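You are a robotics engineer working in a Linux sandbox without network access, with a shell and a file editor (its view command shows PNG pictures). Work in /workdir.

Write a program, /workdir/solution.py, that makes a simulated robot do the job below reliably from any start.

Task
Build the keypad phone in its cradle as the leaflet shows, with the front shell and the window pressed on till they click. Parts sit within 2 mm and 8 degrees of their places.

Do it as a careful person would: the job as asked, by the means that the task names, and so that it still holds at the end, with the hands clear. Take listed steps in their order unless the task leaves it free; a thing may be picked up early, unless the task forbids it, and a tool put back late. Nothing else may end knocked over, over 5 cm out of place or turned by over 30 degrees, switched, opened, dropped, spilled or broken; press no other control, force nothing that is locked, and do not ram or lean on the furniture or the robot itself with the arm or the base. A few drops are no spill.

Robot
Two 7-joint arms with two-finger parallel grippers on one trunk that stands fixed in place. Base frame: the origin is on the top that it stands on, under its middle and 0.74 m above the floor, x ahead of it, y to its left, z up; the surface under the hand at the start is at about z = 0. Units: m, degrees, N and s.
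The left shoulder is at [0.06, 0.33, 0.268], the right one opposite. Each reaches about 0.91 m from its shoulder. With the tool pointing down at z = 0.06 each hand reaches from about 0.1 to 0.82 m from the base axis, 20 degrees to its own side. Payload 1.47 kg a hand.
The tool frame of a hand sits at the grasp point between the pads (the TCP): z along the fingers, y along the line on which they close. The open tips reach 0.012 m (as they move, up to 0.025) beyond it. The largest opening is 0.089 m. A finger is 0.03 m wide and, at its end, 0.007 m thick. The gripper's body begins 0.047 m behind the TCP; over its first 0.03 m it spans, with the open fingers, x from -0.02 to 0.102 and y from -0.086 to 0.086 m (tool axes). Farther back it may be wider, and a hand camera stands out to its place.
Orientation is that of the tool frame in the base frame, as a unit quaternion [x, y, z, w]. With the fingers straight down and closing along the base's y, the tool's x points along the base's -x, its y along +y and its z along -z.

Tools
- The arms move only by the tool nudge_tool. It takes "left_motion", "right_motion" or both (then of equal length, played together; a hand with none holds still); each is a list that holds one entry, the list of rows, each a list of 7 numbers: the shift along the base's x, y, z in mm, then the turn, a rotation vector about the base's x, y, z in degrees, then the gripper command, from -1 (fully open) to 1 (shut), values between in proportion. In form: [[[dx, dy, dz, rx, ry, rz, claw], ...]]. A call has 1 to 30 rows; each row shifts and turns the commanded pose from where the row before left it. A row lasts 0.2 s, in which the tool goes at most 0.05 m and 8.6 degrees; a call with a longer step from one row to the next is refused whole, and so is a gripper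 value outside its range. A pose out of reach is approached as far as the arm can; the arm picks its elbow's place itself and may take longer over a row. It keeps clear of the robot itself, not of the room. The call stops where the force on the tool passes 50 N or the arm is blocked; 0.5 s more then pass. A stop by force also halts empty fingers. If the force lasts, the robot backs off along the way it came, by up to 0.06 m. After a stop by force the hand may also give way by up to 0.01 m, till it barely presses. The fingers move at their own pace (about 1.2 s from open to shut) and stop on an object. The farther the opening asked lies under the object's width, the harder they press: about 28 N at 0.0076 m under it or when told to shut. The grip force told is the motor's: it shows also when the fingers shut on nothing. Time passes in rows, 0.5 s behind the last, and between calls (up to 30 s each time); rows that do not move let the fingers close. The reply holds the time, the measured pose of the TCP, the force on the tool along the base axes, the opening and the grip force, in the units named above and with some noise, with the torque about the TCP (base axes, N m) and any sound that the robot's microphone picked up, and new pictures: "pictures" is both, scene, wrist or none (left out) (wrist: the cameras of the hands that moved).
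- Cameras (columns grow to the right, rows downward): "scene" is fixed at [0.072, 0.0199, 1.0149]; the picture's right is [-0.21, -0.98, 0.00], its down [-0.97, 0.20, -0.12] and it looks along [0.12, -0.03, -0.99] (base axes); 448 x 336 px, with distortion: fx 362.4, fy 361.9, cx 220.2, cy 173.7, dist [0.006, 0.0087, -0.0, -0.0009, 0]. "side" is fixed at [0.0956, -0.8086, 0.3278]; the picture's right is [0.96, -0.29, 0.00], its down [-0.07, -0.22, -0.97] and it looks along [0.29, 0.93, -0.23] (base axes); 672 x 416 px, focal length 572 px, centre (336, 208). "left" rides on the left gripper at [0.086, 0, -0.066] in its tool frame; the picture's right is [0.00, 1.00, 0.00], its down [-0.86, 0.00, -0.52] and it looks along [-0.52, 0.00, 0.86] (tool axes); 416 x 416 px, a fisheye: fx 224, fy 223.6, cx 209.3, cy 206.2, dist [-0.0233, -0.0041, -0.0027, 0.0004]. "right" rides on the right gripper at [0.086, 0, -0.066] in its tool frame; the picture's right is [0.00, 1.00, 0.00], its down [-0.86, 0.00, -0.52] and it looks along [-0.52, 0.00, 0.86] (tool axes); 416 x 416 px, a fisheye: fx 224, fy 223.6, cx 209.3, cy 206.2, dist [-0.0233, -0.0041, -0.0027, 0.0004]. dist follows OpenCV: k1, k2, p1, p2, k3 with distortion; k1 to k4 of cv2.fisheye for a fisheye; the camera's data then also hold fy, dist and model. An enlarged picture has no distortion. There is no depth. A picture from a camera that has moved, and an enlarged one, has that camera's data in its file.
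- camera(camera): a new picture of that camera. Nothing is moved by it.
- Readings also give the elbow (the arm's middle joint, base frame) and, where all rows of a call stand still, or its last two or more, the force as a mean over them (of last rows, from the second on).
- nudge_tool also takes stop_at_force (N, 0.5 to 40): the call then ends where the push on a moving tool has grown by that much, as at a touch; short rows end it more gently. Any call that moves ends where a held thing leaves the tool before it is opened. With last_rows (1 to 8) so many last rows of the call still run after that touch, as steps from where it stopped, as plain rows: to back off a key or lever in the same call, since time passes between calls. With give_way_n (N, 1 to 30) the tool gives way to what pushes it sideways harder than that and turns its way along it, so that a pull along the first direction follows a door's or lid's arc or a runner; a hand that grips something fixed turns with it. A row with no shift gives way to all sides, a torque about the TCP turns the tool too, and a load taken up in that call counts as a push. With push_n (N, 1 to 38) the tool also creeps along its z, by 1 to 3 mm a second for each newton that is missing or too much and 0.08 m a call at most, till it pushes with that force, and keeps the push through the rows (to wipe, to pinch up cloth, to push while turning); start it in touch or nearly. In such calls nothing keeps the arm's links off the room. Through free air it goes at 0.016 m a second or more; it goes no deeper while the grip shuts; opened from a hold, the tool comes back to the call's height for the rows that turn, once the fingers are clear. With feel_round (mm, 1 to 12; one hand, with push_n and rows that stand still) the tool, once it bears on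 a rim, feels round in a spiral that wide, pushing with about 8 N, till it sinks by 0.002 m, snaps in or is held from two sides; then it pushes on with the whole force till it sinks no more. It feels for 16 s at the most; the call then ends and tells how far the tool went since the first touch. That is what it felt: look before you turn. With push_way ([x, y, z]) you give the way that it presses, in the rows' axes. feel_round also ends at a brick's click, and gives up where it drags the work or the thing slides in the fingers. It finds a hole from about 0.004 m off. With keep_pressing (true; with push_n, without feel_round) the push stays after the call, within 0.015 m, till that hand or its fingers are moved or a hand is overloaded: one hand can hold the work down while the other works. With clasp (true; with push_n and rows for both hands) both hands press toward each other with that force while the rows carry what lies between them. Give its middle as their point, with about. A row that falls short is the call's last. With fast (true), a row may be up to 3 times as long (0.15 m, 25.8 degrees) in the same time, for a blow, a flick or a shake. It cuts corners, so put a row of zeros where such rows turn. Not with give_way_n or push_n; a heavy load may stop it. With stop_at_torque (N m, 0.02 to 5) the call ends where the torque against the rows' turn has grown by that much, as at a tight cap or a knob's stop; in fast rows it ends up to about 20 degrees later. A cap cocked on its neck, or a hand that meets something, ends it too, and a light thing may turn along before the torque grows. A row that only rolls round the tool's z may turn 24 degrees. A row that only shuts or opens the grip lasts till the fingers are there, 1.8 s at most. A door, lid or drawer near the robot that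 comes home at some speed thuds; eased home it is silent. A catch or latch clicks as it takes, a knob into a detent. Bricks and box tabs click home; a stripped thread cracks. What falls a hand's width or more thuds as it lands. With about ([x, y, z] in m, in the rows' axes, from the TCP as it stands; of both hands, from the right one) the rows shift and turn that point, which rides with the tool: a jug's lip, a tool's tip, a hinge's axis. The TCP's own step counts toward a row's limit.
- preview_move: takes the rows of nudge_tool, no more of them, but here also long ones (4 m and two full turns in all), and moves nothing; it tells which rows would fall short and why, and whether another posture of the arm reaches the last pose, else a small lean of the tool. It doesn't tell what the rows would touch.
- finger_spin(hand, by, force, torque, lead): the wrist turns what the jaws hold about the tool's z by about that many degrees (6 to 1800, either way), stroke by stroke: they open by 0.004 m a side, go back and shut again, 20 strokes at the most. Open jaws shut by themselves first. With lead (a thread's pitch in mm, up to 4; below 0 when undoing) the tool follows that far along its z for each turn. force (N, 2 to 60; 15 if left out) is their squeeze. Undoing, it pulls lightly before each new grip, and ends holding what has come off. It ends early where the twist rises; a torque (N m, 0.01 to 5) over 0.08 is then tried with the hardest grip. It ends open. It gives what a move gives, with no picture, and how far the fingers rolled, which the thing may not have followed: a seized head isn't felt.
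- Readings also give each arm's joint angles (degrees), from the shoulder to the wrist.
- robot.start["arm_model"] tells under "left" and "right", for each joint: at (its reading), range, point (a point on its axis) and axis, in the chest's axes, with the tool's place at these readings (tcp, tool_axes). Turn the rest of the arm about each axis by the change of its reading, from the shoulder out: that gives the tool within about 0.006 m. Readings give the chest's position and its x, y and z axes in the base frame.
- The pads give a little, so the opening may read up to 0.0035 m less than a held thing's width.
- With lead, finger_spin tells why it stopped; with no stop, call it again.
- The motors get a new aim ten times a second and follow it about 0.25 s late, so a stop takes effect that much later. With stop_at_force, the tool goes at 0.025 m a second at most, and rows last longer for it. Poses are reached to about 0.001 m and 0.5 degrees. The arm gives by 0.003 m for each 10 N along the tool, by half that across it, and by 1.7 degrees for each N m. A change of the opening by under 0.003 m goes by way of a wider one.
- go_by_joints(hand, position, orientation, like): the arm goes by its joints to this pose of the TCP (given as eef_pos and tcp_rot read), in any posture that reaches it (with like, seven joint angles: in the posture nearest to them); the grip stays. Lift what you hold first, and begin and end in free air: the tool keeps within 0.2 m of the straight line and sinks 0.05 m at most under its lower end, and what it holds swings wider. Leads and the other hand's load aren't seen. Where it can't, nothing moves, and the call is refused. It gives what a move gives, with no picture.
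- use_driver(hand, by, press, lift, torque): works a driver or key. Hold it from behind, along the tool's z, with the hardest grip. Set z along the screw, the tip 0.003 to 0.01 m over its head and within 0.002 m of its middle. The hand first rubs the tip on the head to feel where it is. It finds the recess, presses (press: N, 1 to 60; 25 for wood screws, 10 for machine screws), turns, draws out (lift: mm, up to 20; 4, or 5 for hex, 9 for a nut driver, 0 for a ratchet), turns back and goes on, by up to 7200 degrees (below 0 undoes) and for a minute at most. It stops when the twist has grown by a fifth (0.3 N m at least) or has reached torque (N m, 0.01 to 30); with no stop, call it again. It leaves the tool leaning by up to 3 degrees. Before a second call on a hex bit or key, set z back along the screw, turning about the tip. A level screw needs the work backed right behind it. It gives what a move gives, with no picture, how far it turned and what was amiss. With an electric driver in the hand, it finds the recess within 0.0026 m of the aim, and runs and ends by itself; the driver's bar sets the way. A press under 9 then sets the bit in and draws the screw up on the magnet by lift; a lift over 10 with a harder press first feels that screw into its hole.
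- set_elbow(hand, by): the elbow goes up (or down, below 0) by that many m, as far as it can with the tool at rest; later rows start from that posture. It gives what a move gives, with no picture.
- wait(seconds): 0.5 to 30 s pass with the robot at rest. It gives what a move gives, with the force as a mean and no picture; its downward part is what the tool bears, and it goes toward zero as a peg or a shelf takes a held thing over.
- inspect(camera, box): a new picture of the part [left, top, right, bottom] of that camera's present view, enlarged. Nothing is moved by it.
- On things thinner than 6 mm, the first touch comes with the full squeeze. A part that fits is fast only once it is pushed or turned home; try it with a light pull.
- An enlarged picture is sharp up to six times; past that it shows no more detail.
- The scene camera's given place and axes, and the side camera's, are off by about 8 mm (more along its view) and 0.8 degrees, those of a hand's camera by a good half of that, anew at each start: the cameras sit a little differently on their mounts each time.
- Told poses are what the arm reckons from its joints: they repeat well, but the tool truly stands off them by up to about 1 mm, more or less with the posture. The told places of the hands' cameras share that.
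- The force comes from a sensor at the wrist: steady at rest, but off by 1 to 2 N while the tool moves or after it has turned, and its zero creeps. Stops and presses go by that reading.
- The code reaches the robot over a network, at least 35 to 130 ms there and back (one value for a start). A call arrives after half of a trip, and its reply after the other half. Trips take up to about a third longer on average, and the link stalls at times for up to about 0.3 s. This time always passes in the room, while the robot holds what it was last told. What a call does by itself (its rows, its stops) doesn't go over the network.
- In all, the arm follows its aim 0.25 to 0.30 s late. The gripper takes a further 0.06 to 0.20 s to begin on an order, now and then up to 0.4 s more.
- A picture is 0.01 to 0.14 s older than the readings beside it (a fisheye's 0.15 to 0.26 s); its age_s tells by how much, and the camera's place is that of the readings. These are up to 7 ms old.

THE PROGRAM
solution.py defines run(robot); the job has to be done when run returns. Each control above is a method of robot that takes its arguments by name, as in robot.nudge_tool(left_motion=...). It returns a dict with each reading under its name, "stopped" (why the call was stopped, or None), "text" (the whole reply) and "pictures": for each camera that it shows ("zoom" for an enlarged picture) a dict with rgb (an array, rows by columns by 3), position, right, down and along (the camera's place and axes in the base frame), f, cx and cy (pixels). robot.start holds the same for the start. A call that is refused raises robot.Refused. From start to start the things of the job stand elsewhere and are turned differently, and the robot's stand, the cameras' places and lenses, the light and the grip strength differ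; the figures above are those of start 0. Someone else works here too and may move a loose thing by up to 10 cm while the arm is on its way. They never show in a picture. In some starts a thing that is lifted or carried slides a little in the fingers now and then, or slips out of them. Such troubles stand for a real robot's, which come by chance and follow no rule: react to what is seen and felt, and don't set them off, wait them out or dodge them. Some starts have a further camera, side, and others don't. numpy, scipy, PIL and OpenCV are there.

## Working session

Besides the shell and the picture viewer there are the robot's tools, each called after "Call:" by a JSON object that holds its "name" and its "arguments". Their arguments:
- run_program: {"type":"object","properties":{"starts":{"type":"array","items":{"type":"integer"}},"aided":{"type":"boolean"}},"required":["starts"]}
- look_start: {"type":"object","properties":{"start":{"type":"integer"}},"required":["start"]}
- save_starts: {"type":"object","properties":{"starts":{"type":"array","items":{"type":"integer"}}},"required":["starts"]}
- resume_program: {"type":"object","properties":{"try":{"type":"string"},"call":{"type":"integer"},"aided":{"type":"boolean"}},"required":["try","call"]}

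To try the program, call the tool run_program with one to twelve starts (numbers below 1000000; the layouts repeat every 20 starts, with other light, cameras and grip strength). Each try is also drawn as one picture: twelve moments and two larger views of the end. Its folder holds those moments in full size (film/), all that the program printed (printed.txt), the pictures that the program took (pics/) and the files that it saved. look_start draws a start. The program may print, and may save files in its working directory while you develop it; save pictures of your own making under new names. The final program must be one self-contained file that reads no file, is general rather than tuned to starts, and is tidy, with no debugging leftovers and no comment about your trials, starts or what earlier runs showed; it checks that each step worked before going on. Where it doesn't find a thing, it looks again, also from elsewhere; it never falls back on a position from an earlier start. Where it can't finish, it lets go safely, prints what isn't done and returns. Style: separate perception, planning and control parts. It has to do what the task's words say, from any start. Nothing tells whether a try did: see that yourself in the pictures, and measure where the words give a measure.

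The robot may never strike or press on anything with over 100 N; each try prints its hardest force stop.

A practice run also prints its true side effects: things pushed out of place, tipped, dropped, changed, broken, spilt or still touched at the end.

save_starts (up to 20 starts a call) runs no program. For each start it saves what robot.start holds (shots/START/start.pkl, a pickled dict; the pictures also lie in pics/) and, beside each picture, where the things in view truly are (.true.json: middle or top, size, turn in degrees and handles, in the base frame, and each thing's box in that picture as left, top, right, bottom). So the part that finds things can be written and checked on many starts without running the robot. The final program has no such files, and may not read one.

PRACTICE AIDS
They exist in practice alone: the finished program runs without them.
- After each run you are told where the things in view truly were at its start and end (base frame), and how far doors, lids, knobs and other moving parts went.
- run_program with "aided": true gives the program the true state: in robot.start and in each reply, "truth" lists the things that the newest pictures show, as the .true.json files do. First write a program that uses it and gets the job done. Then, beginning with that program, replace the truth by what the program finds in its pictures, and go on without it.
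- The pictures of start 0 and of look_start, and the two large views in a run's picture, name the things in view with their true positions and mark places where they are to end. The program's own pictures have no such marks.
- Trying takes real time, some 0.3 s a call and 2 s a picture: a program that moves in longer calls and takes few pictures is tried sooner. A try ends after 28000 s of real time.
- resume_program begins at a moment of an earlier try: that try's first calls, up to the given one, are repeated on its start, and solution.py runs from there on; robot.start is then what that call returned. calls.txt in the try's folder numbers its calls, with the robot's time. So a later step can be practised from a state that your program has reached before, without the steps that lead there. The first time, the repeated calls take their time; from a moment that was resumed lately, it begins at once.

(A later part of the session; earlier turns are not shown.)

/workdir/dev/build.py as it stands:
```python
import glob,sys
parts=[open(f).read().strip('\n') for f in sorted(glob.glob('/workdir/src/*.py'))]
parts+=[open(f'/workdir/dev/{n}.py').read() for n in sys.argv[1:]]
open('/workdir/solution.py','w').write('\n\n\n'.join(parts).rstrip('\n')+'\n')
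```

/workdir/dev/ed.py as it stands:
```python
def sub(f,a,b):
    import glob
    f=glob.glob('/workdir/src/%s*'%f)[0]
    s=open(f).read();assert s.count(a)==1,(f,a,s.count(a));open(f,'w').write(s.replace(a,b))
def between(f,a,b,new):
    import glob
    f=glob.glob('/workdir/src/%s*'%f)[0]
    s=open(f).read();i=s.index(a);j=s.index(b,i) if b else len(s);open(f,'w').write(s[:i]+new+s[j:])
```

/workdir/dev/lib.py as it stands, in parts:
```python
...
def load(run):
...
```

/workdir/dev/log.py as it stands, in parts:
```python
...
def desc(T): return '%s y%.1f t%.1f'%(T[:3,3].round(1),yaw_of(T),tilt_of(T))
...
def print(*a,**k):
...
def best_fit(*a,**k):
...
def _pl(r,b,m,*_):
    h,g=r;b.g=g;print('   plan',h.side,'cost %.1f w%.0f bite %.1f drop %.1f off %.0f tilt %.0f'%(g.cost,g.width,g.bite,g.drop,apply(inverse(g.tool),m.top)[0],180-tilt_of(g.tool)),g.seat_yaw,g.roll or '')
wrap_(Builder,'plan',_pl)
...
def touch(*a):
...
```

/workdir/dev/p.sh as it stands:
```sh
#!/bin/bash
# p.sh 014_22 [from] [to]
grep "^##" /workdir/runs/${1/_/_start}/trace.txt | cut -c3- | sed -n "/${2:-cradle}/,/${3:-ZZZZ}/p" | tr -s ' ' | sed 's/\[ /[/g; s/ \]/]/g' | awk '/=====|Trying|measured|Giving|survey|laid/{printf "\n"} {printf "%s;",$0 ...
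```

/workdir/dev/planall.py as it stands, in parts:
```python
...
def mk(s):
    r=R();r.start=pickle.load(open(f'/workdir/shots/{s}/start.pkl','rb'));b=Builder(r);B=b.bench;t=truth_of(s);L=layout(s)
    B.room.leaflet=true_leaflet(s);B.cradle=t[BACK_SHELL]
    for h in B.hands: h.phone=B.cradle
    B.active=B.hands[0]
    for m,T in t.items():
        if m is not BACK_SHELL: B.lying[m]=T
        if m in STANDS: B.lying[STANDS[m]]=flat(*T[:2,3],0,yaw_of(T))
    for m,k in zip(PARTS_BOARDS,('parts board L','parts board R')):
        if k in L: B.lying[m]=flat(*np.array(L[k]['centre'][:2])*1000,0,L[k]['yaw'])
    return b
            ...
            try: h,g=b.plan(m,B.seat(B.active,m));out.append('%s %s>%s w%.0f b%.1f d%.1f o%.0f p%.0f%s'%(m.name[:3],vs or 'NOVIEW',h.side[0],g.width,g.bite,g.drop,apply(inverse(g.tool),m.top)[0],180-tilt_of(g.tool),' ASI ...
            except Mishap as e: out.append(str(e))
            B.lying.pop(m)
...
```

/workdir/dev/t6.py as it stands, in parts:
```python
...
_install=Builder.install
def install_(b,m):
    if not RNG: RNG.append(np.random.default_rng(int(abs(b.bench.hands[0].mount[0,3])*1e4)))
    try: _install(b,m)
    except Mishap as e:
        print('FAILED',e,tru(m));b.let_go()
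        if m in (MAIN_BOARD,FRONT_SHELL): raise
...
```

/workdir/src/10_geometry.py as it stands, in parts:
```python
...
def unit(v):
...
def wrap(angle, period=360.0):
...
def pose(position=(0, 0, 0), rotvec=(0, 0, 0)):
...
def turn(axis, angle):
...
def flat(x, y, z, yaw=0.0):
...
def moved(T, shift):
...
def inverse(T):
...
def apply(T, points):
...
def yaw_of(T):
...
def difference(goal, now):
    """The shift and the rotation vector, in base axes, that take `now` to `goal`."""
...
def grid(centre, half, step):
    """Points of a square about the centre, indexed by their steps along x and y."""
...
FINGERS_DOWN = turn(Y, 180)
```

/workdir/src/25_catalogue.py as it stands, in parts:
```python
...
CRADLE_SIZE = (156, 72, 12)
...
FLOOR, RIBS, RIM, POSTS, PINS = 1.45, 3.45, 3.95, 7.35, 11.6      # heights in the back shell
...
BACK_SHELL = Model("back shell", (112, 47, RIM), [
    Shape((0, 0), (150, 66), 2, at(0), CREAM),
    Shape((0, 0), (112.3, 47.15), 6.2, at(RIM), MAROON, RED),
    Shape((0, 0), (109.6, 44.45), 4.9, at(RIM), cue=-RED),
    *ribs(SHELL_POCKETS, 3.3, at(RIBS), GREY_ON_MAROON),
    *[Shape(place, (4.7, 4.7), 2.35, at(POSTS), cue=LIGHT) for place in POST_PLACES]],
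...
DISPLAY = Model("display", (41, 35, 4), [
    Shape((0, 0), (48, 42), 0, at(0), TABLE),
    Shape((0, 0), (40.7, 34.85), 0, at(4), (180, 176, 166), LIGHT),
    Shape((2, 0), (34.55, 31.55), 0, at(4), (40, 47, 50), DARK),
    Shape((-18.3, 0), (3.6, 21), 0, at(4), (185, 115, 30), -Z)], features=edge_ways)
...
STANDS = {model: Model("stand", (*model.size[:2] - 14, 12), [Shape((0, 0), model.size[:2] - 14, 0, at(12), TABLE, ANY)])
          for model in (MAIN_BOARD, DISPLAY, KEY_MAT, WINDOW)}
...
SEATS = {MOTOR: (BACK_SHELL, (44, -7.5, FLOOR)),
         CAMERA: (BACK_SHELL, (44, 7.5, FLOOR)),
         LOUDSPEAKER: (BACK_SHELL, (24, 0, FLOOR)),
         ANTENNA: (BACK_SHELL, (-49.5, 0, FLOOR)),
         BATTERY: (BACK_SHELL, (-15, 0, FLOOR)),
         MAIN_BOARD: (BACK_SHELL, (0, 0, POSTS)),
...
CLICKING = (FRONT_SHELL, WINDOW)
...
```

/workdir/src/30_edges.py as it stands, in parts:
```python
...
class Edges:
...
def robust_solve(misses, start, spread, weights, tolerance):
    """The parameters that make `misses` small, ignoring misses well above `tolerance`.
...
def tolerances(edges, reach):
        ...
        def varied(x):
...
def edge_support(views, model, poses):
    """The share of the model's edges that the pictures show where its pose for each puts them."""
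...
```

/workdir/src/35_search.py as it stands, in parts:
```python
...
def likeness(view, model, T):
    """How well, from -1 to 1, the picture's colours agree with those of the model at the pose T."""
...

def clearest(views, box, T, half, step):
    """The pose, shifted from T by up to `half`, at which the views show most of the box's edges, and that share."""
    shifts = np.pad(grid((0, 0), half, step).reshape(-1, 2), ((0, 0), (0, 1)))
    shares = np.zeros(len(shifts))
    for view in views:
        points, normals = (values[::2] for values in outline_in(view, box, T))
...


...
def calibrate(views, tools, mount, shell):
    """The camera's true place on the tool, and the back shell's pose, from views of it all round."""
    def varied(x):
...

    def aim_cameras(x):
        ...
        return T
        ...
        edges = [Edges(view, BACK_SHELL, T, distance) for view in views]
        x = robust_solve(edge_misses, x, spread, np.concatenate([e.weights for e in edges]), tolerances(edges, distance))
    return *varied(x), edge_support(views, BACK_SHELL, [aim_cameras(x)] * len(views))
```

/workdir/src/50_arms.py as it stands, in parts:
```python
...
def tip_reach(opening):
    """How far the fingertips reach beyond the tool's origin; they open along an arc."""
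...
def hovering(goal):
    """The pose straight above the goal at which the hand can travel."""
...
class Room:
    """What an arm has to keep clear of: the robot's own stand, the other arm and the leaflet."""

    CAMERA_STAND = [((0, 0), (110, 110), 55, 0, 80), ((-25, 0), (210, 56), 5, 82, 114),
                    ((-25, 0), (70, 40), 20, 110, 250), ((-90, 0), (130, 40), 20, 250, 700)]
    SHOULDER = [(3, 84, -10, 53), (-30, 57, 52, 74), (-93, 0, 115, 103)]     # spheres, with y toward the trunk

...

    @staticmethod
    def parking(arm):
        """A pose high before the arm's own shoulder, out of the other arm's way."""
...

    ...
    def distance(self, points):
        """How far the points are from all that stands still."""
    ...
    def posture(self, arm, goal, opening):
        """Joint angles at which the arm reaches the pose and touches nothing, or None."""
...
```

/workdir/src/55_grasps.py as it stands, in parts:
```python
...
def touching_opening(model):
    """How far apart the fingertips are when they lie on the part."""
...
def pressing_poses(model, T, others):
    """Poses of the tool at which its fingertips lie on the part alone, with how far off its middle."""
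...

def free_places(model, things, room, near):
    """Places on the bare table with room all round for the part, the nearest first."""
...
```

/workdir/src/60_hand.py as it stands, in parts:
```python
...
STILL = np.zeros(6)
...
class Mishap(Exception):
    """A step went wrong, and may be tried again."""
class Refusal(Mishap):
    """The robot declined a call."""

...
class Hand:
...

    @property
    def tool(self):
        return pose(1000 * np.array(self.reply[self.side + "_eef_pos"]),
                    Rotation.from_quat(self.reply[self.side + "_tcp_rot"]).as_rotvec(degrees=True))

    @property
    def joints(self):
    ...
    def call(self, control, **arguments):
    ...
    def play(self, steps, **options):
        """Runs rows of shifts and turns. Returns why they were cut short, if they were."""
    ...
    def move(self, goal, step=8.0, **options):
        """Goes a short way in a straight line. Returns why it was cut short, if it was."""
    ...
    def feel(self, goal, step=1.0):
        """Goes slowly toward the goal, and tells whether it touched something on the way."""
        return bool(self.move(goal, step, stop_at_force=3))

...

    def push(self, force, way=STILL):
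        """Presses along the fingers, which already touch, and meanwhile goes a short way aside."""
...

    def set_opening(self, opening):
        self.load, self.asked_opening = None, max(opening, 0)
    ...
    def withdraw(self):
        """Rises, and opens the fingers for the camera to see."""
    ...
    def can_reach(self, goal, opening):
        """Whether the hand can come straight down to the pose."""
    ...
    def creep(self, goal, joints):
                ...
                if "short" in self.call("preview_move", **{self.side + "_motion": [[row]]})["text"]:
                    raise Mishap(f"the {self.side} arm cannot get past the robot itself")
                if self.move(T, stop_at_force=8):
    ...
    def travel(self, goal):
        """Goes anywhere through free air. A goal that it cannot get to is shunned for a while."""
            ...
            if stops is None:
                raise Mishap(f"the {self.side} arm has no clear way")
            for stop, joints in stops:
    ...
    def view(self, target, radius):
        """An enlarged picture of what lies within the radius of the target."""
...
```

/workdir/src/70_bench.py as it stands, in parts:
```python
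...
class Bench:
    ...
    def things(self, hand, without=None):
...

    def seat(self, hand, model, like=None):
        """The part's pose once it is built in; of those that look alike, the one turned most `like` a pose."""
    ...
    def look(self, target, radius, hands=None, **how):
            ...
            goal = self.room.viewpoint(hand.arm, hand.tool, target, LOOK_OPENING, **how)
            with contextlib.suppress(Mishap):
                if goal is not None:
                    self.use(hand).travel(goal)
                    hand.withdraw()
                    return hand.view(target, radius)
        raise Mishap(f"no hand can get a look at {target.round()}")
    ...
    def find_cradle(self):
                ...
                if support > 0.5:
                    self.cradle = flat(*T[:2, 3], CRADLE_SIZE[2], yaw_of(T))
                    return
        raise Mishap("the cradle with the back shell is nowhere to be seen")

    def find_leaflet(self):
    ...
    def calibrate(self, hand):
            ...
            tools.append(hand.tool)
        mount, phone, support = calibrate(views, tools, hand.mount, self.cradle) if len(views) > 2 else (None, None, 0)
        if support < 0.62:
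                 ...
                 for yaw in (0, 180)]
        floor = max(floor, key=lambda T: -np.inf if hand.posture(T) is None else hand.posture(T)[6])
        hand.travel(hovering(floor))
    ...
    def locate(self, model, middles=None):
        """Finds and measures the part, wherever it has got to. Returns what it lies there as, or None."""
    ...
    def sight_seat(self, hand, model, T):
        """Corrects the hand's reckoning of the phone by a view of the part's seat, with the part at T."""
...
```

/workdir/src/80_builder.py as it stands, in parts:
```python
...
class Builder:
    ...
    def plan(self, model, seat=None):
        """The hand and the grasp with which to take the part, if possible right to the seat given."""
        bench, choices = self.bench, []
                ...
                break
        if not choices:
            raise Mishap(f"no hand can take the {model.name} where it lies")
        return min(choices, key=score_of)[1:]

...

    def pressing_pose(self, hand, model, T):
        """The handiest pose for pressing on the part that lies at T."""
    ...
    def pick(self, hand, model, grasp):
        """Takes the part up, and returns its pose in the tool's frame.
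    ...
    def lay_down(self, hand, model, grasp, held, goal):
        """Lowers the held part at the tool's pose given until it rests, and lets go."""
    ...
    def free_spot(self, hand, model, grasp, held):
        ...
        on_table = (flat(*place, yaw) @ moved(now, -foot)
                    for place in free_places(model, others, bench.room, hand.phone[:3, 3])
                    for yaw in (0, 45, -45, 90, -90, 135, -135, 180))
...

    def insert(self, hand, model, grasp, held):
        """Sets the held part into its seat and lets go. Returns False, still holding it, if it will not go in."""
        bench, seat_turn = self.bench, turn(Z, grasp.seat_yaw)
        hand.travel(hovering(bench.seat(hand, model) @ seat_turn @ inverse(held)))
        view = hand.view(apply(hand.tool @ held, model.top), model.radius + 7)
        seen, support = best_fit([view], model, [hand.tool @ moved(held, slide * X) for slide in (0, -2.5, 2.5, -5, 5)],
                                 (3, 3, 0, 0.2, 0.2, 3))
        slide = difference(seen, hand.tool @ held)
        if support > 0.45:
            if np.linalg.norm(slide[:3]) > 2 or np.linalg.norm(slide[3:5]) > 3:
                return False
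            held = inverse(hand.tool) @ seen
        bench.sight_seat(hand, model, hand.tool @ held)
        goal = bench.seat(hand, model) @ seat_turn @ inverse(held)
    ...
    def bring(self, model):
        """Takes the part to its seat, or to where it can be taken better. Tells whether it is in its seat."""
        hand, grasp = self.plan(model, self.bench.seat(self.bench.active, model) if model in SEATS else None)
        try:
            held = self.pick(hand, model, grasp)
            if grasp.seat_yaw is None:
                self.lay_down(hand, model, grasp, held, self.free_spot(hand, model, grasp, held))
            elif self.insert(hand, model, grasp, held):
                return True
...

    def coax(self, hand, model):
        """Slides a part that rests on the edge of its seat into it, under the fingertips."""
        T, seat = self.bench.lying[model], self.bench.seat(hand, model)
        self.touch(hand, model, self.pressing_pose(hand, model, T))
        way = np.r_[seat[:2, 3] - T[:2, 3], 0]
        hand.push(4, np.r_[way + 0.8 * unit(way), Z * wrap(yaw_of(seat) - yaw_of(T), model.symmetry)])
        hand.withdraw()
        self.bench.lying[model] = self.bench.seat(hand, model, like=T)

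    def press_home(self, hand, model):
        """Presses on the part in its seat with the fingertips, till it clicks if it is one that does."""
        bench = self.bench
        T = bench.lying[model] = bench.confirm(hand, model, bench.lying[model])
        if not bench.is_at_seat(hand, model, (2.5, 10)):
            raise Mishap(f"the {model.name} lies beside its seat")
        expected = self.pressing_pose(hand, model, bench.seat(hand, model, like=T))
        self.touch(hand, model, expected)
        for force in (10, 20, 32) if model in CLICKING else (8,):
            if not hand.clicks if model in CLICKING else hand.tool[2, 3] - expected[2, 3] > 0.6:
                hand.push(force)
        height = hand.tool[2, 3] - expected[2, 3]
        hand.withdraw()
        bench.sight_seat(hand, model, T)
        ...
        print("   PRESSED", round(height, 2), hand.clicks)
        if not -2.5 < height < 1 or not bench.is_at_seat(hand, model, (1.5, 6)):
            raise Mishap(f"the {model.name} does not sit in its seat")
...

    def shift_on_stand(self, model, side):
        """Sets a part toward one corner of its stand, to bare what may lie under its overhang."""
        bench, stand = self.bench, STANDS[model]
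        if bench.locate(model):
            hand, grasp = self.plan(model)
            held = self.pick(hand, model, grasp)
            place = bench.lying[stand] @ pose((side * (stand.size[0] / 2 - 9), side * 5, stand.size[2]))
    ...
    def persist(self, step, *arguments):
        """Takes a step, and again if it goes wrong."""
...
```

```bash
cd /workdir && for r in 025_44 025_47 025_49 025_53; do W=260 dev/p.sh $r "= main" "= earp" | grep -v "^ Trying\|=====" | tail -2 | head -1; grep "cradle" runs/${r/_/_start}/trace.txt | head -1; done; python3 - <<'E'
import pickle,cv2,numpy as np
ims=[]
for r in (44,47,49,53):
    L=pickle.load(open(f'/workdir/runs/025_start{r}/views.pkl','rb'))
    ims.append(np.vstack([L[-2]['pic']['rgb'],L[-1]['pic']['rgb']]))
cv2.imwrite('/workdir/v/a.png',np.hstack(ims)[...,::-1])
E
```

```text
 Giving up: the main board would not go in.; Not done: main board, earpiece, display, key mat, front shell, display window.;
##    v2 cradle [297.3  27.8  12. ] y-90.5 t0.0 leaflet [501.3  19.8   0. ] y-1.5 t55.0
 Giving up: the main board would not go in.; Not done: main board, earpiece, display, key mat, front shell, display window.;
##    v2 cradle [245.9 -78.5  12. ] y-89.9 t0.0 leaflet [ 469.9 -118.5    0. ] y1.5 t55.0
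 Giving up: the main board would not go in.; Not done: loudspeaker, main board, earpiece, display, key mat, front shell, display window.;
##    v2 cradle [238.7 -32.   12. ] y-90.2 t0.0 leaflet [410.7 -84.    0. ] y0.0 t55.0
 Giving up: the main board would not go in.; Not done: battery, main board, earpiece, display, key mat, front shell, display window.;
##    v2 cradle [295.1  22.4  12. ] y-90.0 t0.0 leaflet [515.1 102.4   0. ] y-7.5 t55.0
```

View /workdir/v/a.png

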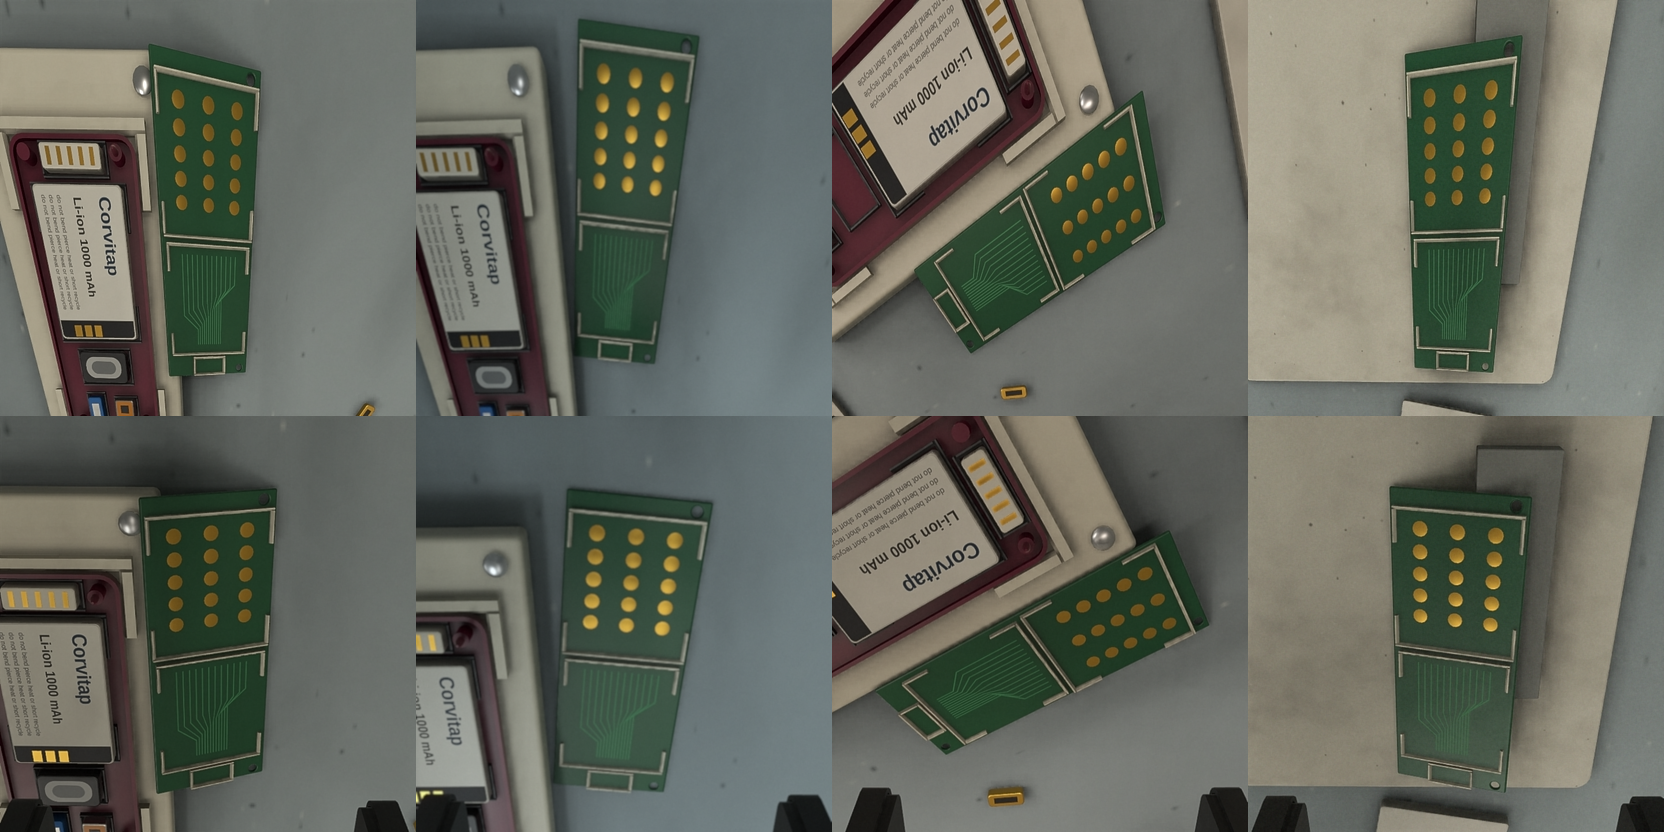

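```bash
cd /workdir && cp -r src /workdir/dev/src_ctx7 && python3 - <<'E'
exec(open('/workdir/dev/ed.py').read())
# A: the bench's borders
sub('50','''    """What an arm has to keep clear of: the robot's own stand, the other arm and the leaflet."""
''','''    """What an arm has to keep clear of: the robot's own stand, the other arm, the leaflet and the bench's borders.

    Fixtures are upright prisms: centre, size, radius of the corners, bottom and top.
    """
''')
sub('50','''    SHOULDER = [(3''','''    BORDERS = [((930, 0), (1000, 3000), 0, 0, 2000), ((0, 1090), (3000, 1000), 0, 0, 2000),
               ((630, -1020), (1000, 1000), 0, 0, 270)]         # from the cradle: two walls and the next workplace
    SHOULDER = [(3''')
sub('50','''    @staticmethod
    def parking(arm):''','''    def set_borders(self, cradle):
        self.fixtures += [(cradle[:2, 3] + centre, *rest) for centre, *rest in self.BORDERS]

    @staticmethod
    def parking(arm):''')
sub('70','''                    self.cradle = flat(*T[:2, 3], CRADLE_SIZE[2], yaw_of(T))
                    return
''','''                    self.cradle = flat(*T[:2, 3], CRADLE_SIZE[2], yaw_of(T))
                    self.room.set_borders(self.cradle)
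                    return
''')
sub('60','''    """The robot declined a call."""''','''    """A move cannot be made, and nothing was touched."""''')
sub('60','''raise Mishap(f"the {self.side} arm cannot get past''','''raise Refusal(f"the {self.side} arm cannot get past''')
sub('60','''raise Mishap(f"the {self.side} arm has no clear way")''','''raise Refusal(f"the {self.side} arm has no clear way")''')
sub('70','''            with contextlib.suppress(Mishap):
                if goal is not None:''','''            with contextlib.suppress(Refusal):
                if goal is not None:''')
# C: calibration check
sub('35','''    """The camera's true place on the tool, and the back shell's pose, from views of it all round."""''',
 '''    """The camera's true place on the tool and the back shell's pose, if views of it all round agree; else None."""''')
sub('35','''        x = robust_solve(edge_misses, x, spread, np.concatenate([e.weights for e in edges]), tolerances(edges, distance))
    return *varied(x), edge_support(views, BACK_SHELL, [aim_cameras(x)] * len(views))''',
'''        weights = np.concatenate([e.weights for e in edges])
        x = robust_solve(edge_misses, x, spread, weights, tolerances(edges, distance))
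    support, if_reversed = (edge_support(views, BACK_SHELL, [aim_cameras(x) @ turn(Z, yaw)] * len(views))
                            for yaw in (0, 180))
    return varied(x) if support > max(0.45, 1.3 * if_reversed) else None''')
between('70','''        mount, phone, support = calibrate(''','''        floor = max(floor''','''        found = len(views) > 2 and calibrate(views, tools, hand.mount, self.cradle)
        if not found:
            self.cradle = self.cradle @ turn(Z, 180)
            raise Mishap("the views of the back shell do not agree")

        mount, phone = found
        hand.set_opening(4)
        middle = flat(*phone[:2, 3], CRADLE_SIZE[2], yaw_of(phone))
        floor = [middle @ flat(-15, 0, FLOOR + tip_reach(4), yaw) @ FINGERS_DOWN for yaw in (0, 180)]
''')
# a touch at the very end of a move
sub('60','''    @property
    def claw(self):''','''    @property
    def force(self):
        return np.array(self.reply[self.side + "_ft_force"])

    @property
    def claw(self):''')
sub('60','''        return bool(self.move(goal, step, stop_at_force=3))''','''        before = self.force
        return bool(self.move(goal, step, stop_at_force=3) or self.force[2] - before[2] > 3)''')
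# B: in-hand check
between('80','''    def insert(self''','''        bench.sight_seat(hand, model, hand.tool @ held)''','''    def insert(self, hand, model, grasp, held):
        """Sets the held part into its seat and lets go. Returns False, still holding it, if it will not go in."""
        bench, seat_turn = self.bench, turn(Z, grasp.seat_yaw)
        hand.travel(hovering(bench.seat(hand, model) @ seat_turn @ inverse(held)))
        seen = in_fingers(hand.view(apply(hand.tool @ held, model.top), model.radius + 7), model, hand.tool, held)
        slide = difference(seen, hand.tool @ held)
        if np.linalg.norm(slide[:3]) > 2 or np.linalg.norm(slide[3:5]) > 3:
            return False
        held = inverse(hand.tool) @ seen
''')
sub('35','''def clearest(views''','''def in_fingers(view, model, tool, held):
    """The pose of a part that was taken at the pose `held` in the tool's frame, and may have slid since."""
    guesses = [tool @ moved(held, slide * X) for slide in (0, -2.5, 2.5, -5, 5)]
    seen, support = best_fit([view], model, guesses, (3, 3, 0, 0.2, 0.2, 3))
    return seen if support > 0.62 or likeness(view, model, seen) > likeness(view, model, guesses[0]) else guesses[0]


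def clearest(views''')
# coax, drag, press
between('60','''    def push(self''','''    def set_opening''','''    def push(self, force, steps=(STILL,) * 5):
        """Presses along the fingers, which already touch, and meanwhile takes the steps."""
        self.play([STILL, STILL, STILL, *steps], push_n=force)
        self.aim = self.tool

''')
between('80','''    def coax(self''','''    def press_home''','''    def coax(self, hand, model):
        """Slides a part that rests on the edge of its seat into it, under the fingertips, and rubs a large one round."""
        T, seat = self.bench.lying[model], self.bench.seat(hand, model, like=self.bench.lying[model])
        self.touch(hand, model, self.pressing_pose(hand, model, T))
        way = np.r_[seat[:2, 3] - T[:2, 3], 0]
        steps = [np.r_[way + 2 * unit(way), Z * wrap(yaw_of(seat) - yaw_of(T))] / 6] * 6
        if not model.is_small:
            steps += [np.r_[apply(turn(Z, yaw), 1.2 * unit(way)), 0, 0, 0] for yaw in range(105, 465, 30)]
        hand.push(4, steps)
        hand.withdraw()
        self.bench.lying[model] = seat

    def drag_clear(self, model):
        """Draws a part that the fingers cannot get round into the open, under the fingertips."""
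        bench, hand, T = self.bench, self.bench.active, self.bench.lying[model]
        way = way_into_the_open(model, T, bench.things(hand, without=model), bench.room)
        self.touch(hand, model, self.pressing_pose(hand, model, T, way))
        hand.push(4, [np.r_[way / 24, 0, 0, 0]] * 24)
        hand.withdraw()
        bench.lying[model] = moved(T, 0.8 * way)

''')
between('80','''    def pressing_pose(self''','''        if not choices:
            raise Mishap(f"the fingers cannot''','''    def pressing_pose(self, hand, model, T, way=0 * X):
        """The handiest pose for pressing on the part that lies at T, from which the hand can go the way given."""
        choices = [(aside + np.linalg.norm(difference(goal, hand.tool)[3:]) / 12, goal)
                   for aside, goal in pressing_poses(model, T, self.bench.things(hand, without=model))
                   if all(hand.can_reach(end, touching_opening(model)) for end in (goal, moved(goal, way)))]
''')
between('80','''        self.touch(hand, model, expected)
''','''        hand.withdraw()
        bench.sight_seat''','''        height = self.touch(hand, model, expected)
        for force in (10, 20, 32) if model in CLICKING else (8,):
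            if not hand.clicks if model in CLICKING else height > 0.6:
                hand.push(force)
                height = self.touch(hand, model, expected)
''')
sub('80','''not -2.5 < height < 1 or''','''not -2.5 < height < 0.95 or''')
sub('80','''        if not choices:
            raise Mishap(f"no hand can take the {model.name} where it lies")
        return min(choices, key=score_of)[1:]''','''        return min(choices, key=score_of)[1:] if choices else (None, None)''')
sub('80','''if possible right to the seat given."""''','''if possible right to the seat given; or Nones."""''')
sub('80','''if model in SEATS else None)
        try:''','''if model in SEATS else None)
        if grasp is None or len(self.failed_grips) > 3:
            self.failed_grips.clear()
            self.drag_clear(model)
            return False
        try:''')
sub('80','''        if bench.locate(model):
            hand, grasp = self.plan(model)
            held''','''        hand, grasp = self.plan(model) if bench.locate(model) else (None, None)
        if grasp:
            held''')
sub('80','''free_places(model, others, bench.room''','''free_places(model, bench.things(hand), bench.room''')
between('55','''def free_places''',None,'''def way_into_the_open(model, T, others, room):
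    """The shift that takes a part farthest from all that stands higher than its lowest corner."""
    footprint, lowest = apply(T, model.spots[::7]), apply(T, model.corners)[:, 2].min()

    def crowding(way):
        points = (footprint + np.linspace(way / 5, way, 5)[:, None]).reshape(-1, 3)
        gaps = [other.solids[0].distance(apply(inverse(place), points))
                for other, place in others.items() if place[2, 3] + other.size[2] > lowest + 2]
        return np.sum(np.maximum(30 - np.array([room.distance(points) - 90, *gaps]), 0) ** 2)

    return min(((20 + 0.6 * model.radius) * turn(Z, yaw)[:3, 0] for yaw in range(0, 360, 20)), key=crowding)


def free_places(model, things, room, near):
    """Places on the bare table with room all round for the part, the nearest and most open first."""
    points = grid(near, 300, 20).reshape(-1, 2)
    points = np.c_[points, np.zeros(len(points))]
    gaps = [room.distance(points) - 60]
    gaps += [solid.distance(apply(inverse(T), points)) for other, T in things.items() for solid in other.solids]
    shortfall = model.radius + 25 - np.min(gaps, axis=0)
    costs = np.linalg.norm(points - near, axis=1) + 20 * np.maximum(shortfall, 0) + 4 * np.maximum(70 - gaps[0], 0)
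    order = np.argsort(costs)
    return points[order[shortfall[order] < 18]]
''')
E
sed -i 's/    h,g=r;b.g=g;print/    h,g=r;b.g=g\n    if g is None: return print("   plan NONE")\n    print/' dev/log.py
echo "wrap_(Builder,'drag_clear',lambda r,b,m:print('   dragged to',desc(b.bench.lying[m])))" > /workdir/dev/x.txt && sed -i "/^wrap_(Builder,'lay_down'/r /workdir/dev/x.txt" dev/log.py && rm dev/x.txt
sed -i "s/except Mishap as e: out.append(str(e))/except AttributeError as e: out.append(m.name+' NO GRASP')/; s/B.cradle=t\[BACK_SHELL\]/B.cradle=t[BACK_SHELL];B.room.set_borders(B.cradle)/" dev/planall.py
python3 dev/build.py log && python3 dev/chk.py; (python3 dev/planall.py 0 1 2 3 4 5 6 7 8 9 > v/p0.txt 2>&1 & python3 dev/planall.py 10 11 12 13 14 15 16 17 18 19 > v/p1.txt 2>&1; wait); cat v/p0.txt v/p1.txt | python3 -c "
import sys
for l in sys.stdin:
    p=l.strip().split(' | ');print(' '.join(p[0].split()[:2]),[x for x in p if 'ASIDE' in x or 'NO' in x or '1>' in x] if len(p)>1 else l)"
```

```text
unused globals ['GOLD', 'GREEN', 'PINS']
2080 lines; long: 17
0 17 ['bat l>l w53 b4.2 d0.0 o-6 p0 ASIDE']
1 19 ['lou l>l w14 b4.2 d0.0 o-12 p0 ASIDE', 'ear l>l w14 b3.7 d0.0 o-12 p0 ASIDE']
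2 17 []
3 18 []
4 15 []
5 18 ['lou l>l w14 b1.1 d0.0 o-9 p45 ASIDE']
6 21 ['ant l>l w7 b4.2 d0.0 o-13 p0 ASIDE', 'ear l>l w6 b3.7 d0.0 o13 p0 ASIDE']
7 22 ['ant l>l w22 b4.0 d0.0 o12 p22 ASIDE', 'dis l>l w41 b4.2 d0.0 o-1 p8 ASIDE']
8 17 []
9 18 []
10 16 []
11 19 ['ant l>l w7 b3.3 d0.0 o-11 p45 ASIDE']
12 19 ['ant l>l w22 b4.2 d0.0 o4 p0 ASIDE']
13 19 ['ant l>r w22 b3.9 d0.0 o-11 p15 ASIDE']
14 16 []
15 28 ['cam l>r w9 b3.3 d0.0 o-11 p45 ASIDE']
16 23 ['16 23 vib l>r w13 b4.0 d0.0 o12 p22 ASIDE']
17 24 ['bat l>l w34 b4.2 d0.0 o8 p0 ASIDE', 'ear l>l w6 b3.7 d0.0 o12 p0 ASIDE']
18 19 ['antenna block NO GRASP']
19 20 ['lou l>r w14 b3.9 d0.0 o11 p15 ASIDE']
```

```bash
cd /workdir && python3 - <<'E'
exec(open('/workdir/dev/ed.py').read())
sub('80','''            self.drag_clear(model)
            return False''','''            self.make_room(model)
            return False''')
between('80','''    def shift_on_stand''','''    def install''','''    def shift_on_stand(self, model, corner):
        """Sets a part toward one corner of its stand, to bare what may lie under its overhang."""
        bench, stand = self.bench, STANDS[model]
        hand, grasp = self.plan(model) if bench.locate(model) else (None, None)
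        if grasp:
            held = self.pick(hand, model, grasp)
            place = bench.lying[stand] @ pose((corner[0] * (stand.size[0] / 2 - 9), corner[1] * 5, stand.size[2]))
            self.lay_down(hand, model, grasp, held, place @ inverse(held))

    def make_room(self, model):
        """Frees a part that the fingers cannot get round."""
        for cover in self.bench.on_stands() if model.is_small else ():
            place = apply(inverse(self.bench.lying[cover]), self.bench.lying[model][:3, 3])
            if cover.solids[0].distance(place) < 1 and place[2] < 0:
                return self.shift_on_stand(cover, -np.sign(place))
        return self.drag_clear(model)

    def find(self, model):
        """Locates the part, if need be under the overhang of another. Returns what it lies there as."""
        bench = self.bench
        if body := bench.locate(model):
            return body
        for cover, corner in itertools.product(bench.on_stands() if model.is_small else (), ((1, 1), (-1, -1))):
            self.persist(self.shift_on_stand, cover, corner)
            if body := bench.locate(model, [bench.lying[STANDS[cover]][:3, 3]]):
                return body
        raise Mishap(f"the {model.name} is nowhere to be seen")

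''')
sub('70','''    def seat(self, hand''','''    def on_stands(self):
        return [model for model, stand in STANDS.items() if model in self.lying and stand in self.lying]

    def seat(self, hand''')
E
awk 'length>120{print FILENAME":"FNR": "$0}' src/*.py; cat dev/chk.py
```

```text
src/70_bench.py:240:         view = hand.view(apply(hand.phone @ self.built[base], np.multiply(place, (0.7, 0, 1))), max(model.radius + 8, 40))
src/80_builder.py:179:         """Slides a part that rests on the edge of its seat into it, under the fingertips, and rubs a large one round."""
import ast,builtins,symtable,sys,re
s=open('/workdir/solution.py').read()
t=symtable.symtable(s,'s','exec')
g={x.get_name() for x in t.get_symbols() if x.is_assigned() or x.is_imported() or x.is_namespace()}|set(dir(builtins))
used=set()
def walk(t):
    for x in t.get_symbols():
        if x.is_referenced() and x.is_global():
            used.add(x.get_name())
            if x.get_name() not in g: print('undefined',x.get_name(),'in',t.get_name())
    for c in t.get_children(): walk(c)
walk(t)
print('unused globals',sorted(g-set(dir(builtins))-used))
tree=ast.parse(s)
attrs={n.attr for n in ast.walk(tree) if isinstance(n,ast.Attribute) and isinstance(n.ctx,ast.Load)}
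for c in ast.walk(tree):
    if isinstance(c,ast.ClassDef):
        for f in c.body:
            if isinstance(f,ast.FunctionDef) and f.name not in attrs and not f.name.startswith('__'): print('unused method',c.name,f.name)
print(len(s.splitlines()),'lines; long:',sum(len(l)>120 for l in s.splitlines()))
```

```bash
cd /workdir && python3 - <<'E'
exec(open('/workdir/dev/ed.py').read())
sub('70','''        view = hand.view(apply(hand.phone @ self.built[base], np.multiply(place, (0.7, 0, 1))), max(model.radius + 8, 40))
''','''        target = apply(hand.phone @ self.built[base], np.multiply(place, (0.7, 0, 1)))
        view = hand.view(target, max(model.radius + 8, 40))
''')
sub('80','''"""Slides a part that rests on the edge of its seat into it, under the fingertips, and rubs a large one round."""''','''"""Slides a part from the edge of its seat into it, under the fingertips, and rubs a large one round."""''')
E
cat > dev/m_way.py <<'E'
import sys;sys.argv=sys.argv[:1]
__name__='x';exec(open('/workdir/dev/planall.py').read())
b=mk(2);B=b.bench;h=B.hands[1];B.active=h
for m in list(SEATS)[:7]: B.lying.pop(m);B.built[m]=inverse(B.cradle)@B.seat(h,m)
L=pickle.load(open('/workdir/runs/025_start42/views.pkl','rb'))
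T=L[471]['fits'][0][2];B.lying[DISPLAY]=T
_,g=b.plan(DISPLAY);tool=hovering(T@g.tool);print(desc(T),desc(tool),desc(L[471]['tool']))
held=inverse(g.tool)
for c in(1,-1):
    place=B.lying[STANDS[DISPLAY]]@pose((c*4.5,c*5,12));goal=hovering(place@inverse(held));print(desc(goal),h.posture(goal,41),h.posture(tool,41))
E
python3 dev/m_way.py
```

```text
[ 235.33 -114.05   12.6 ] y-62.9 t20.9 [ 236.61 -113.44   63.  ] y0.0 t180.0 [ 237.  -114.1   63. ] y180.0 t179.8
[ 221.95 -120.54   63.  ] y18.9 t159.1 None [  50.77  -17.84    0.    166.75    0.01   31.09 -156.33]
[ 209.08 -116.6    63.  ] y18.9 t159.1 None [  50.77  -17.84    0.    166.75    0.01   31.09 -156.33]
```

```bash
cd /workdir && python3 dev/build.py log && python3 dev/chk.py
```

```text
unused globals ['GOLD', 'GREEN', 'PINS']
2091 lines; long: 15
```

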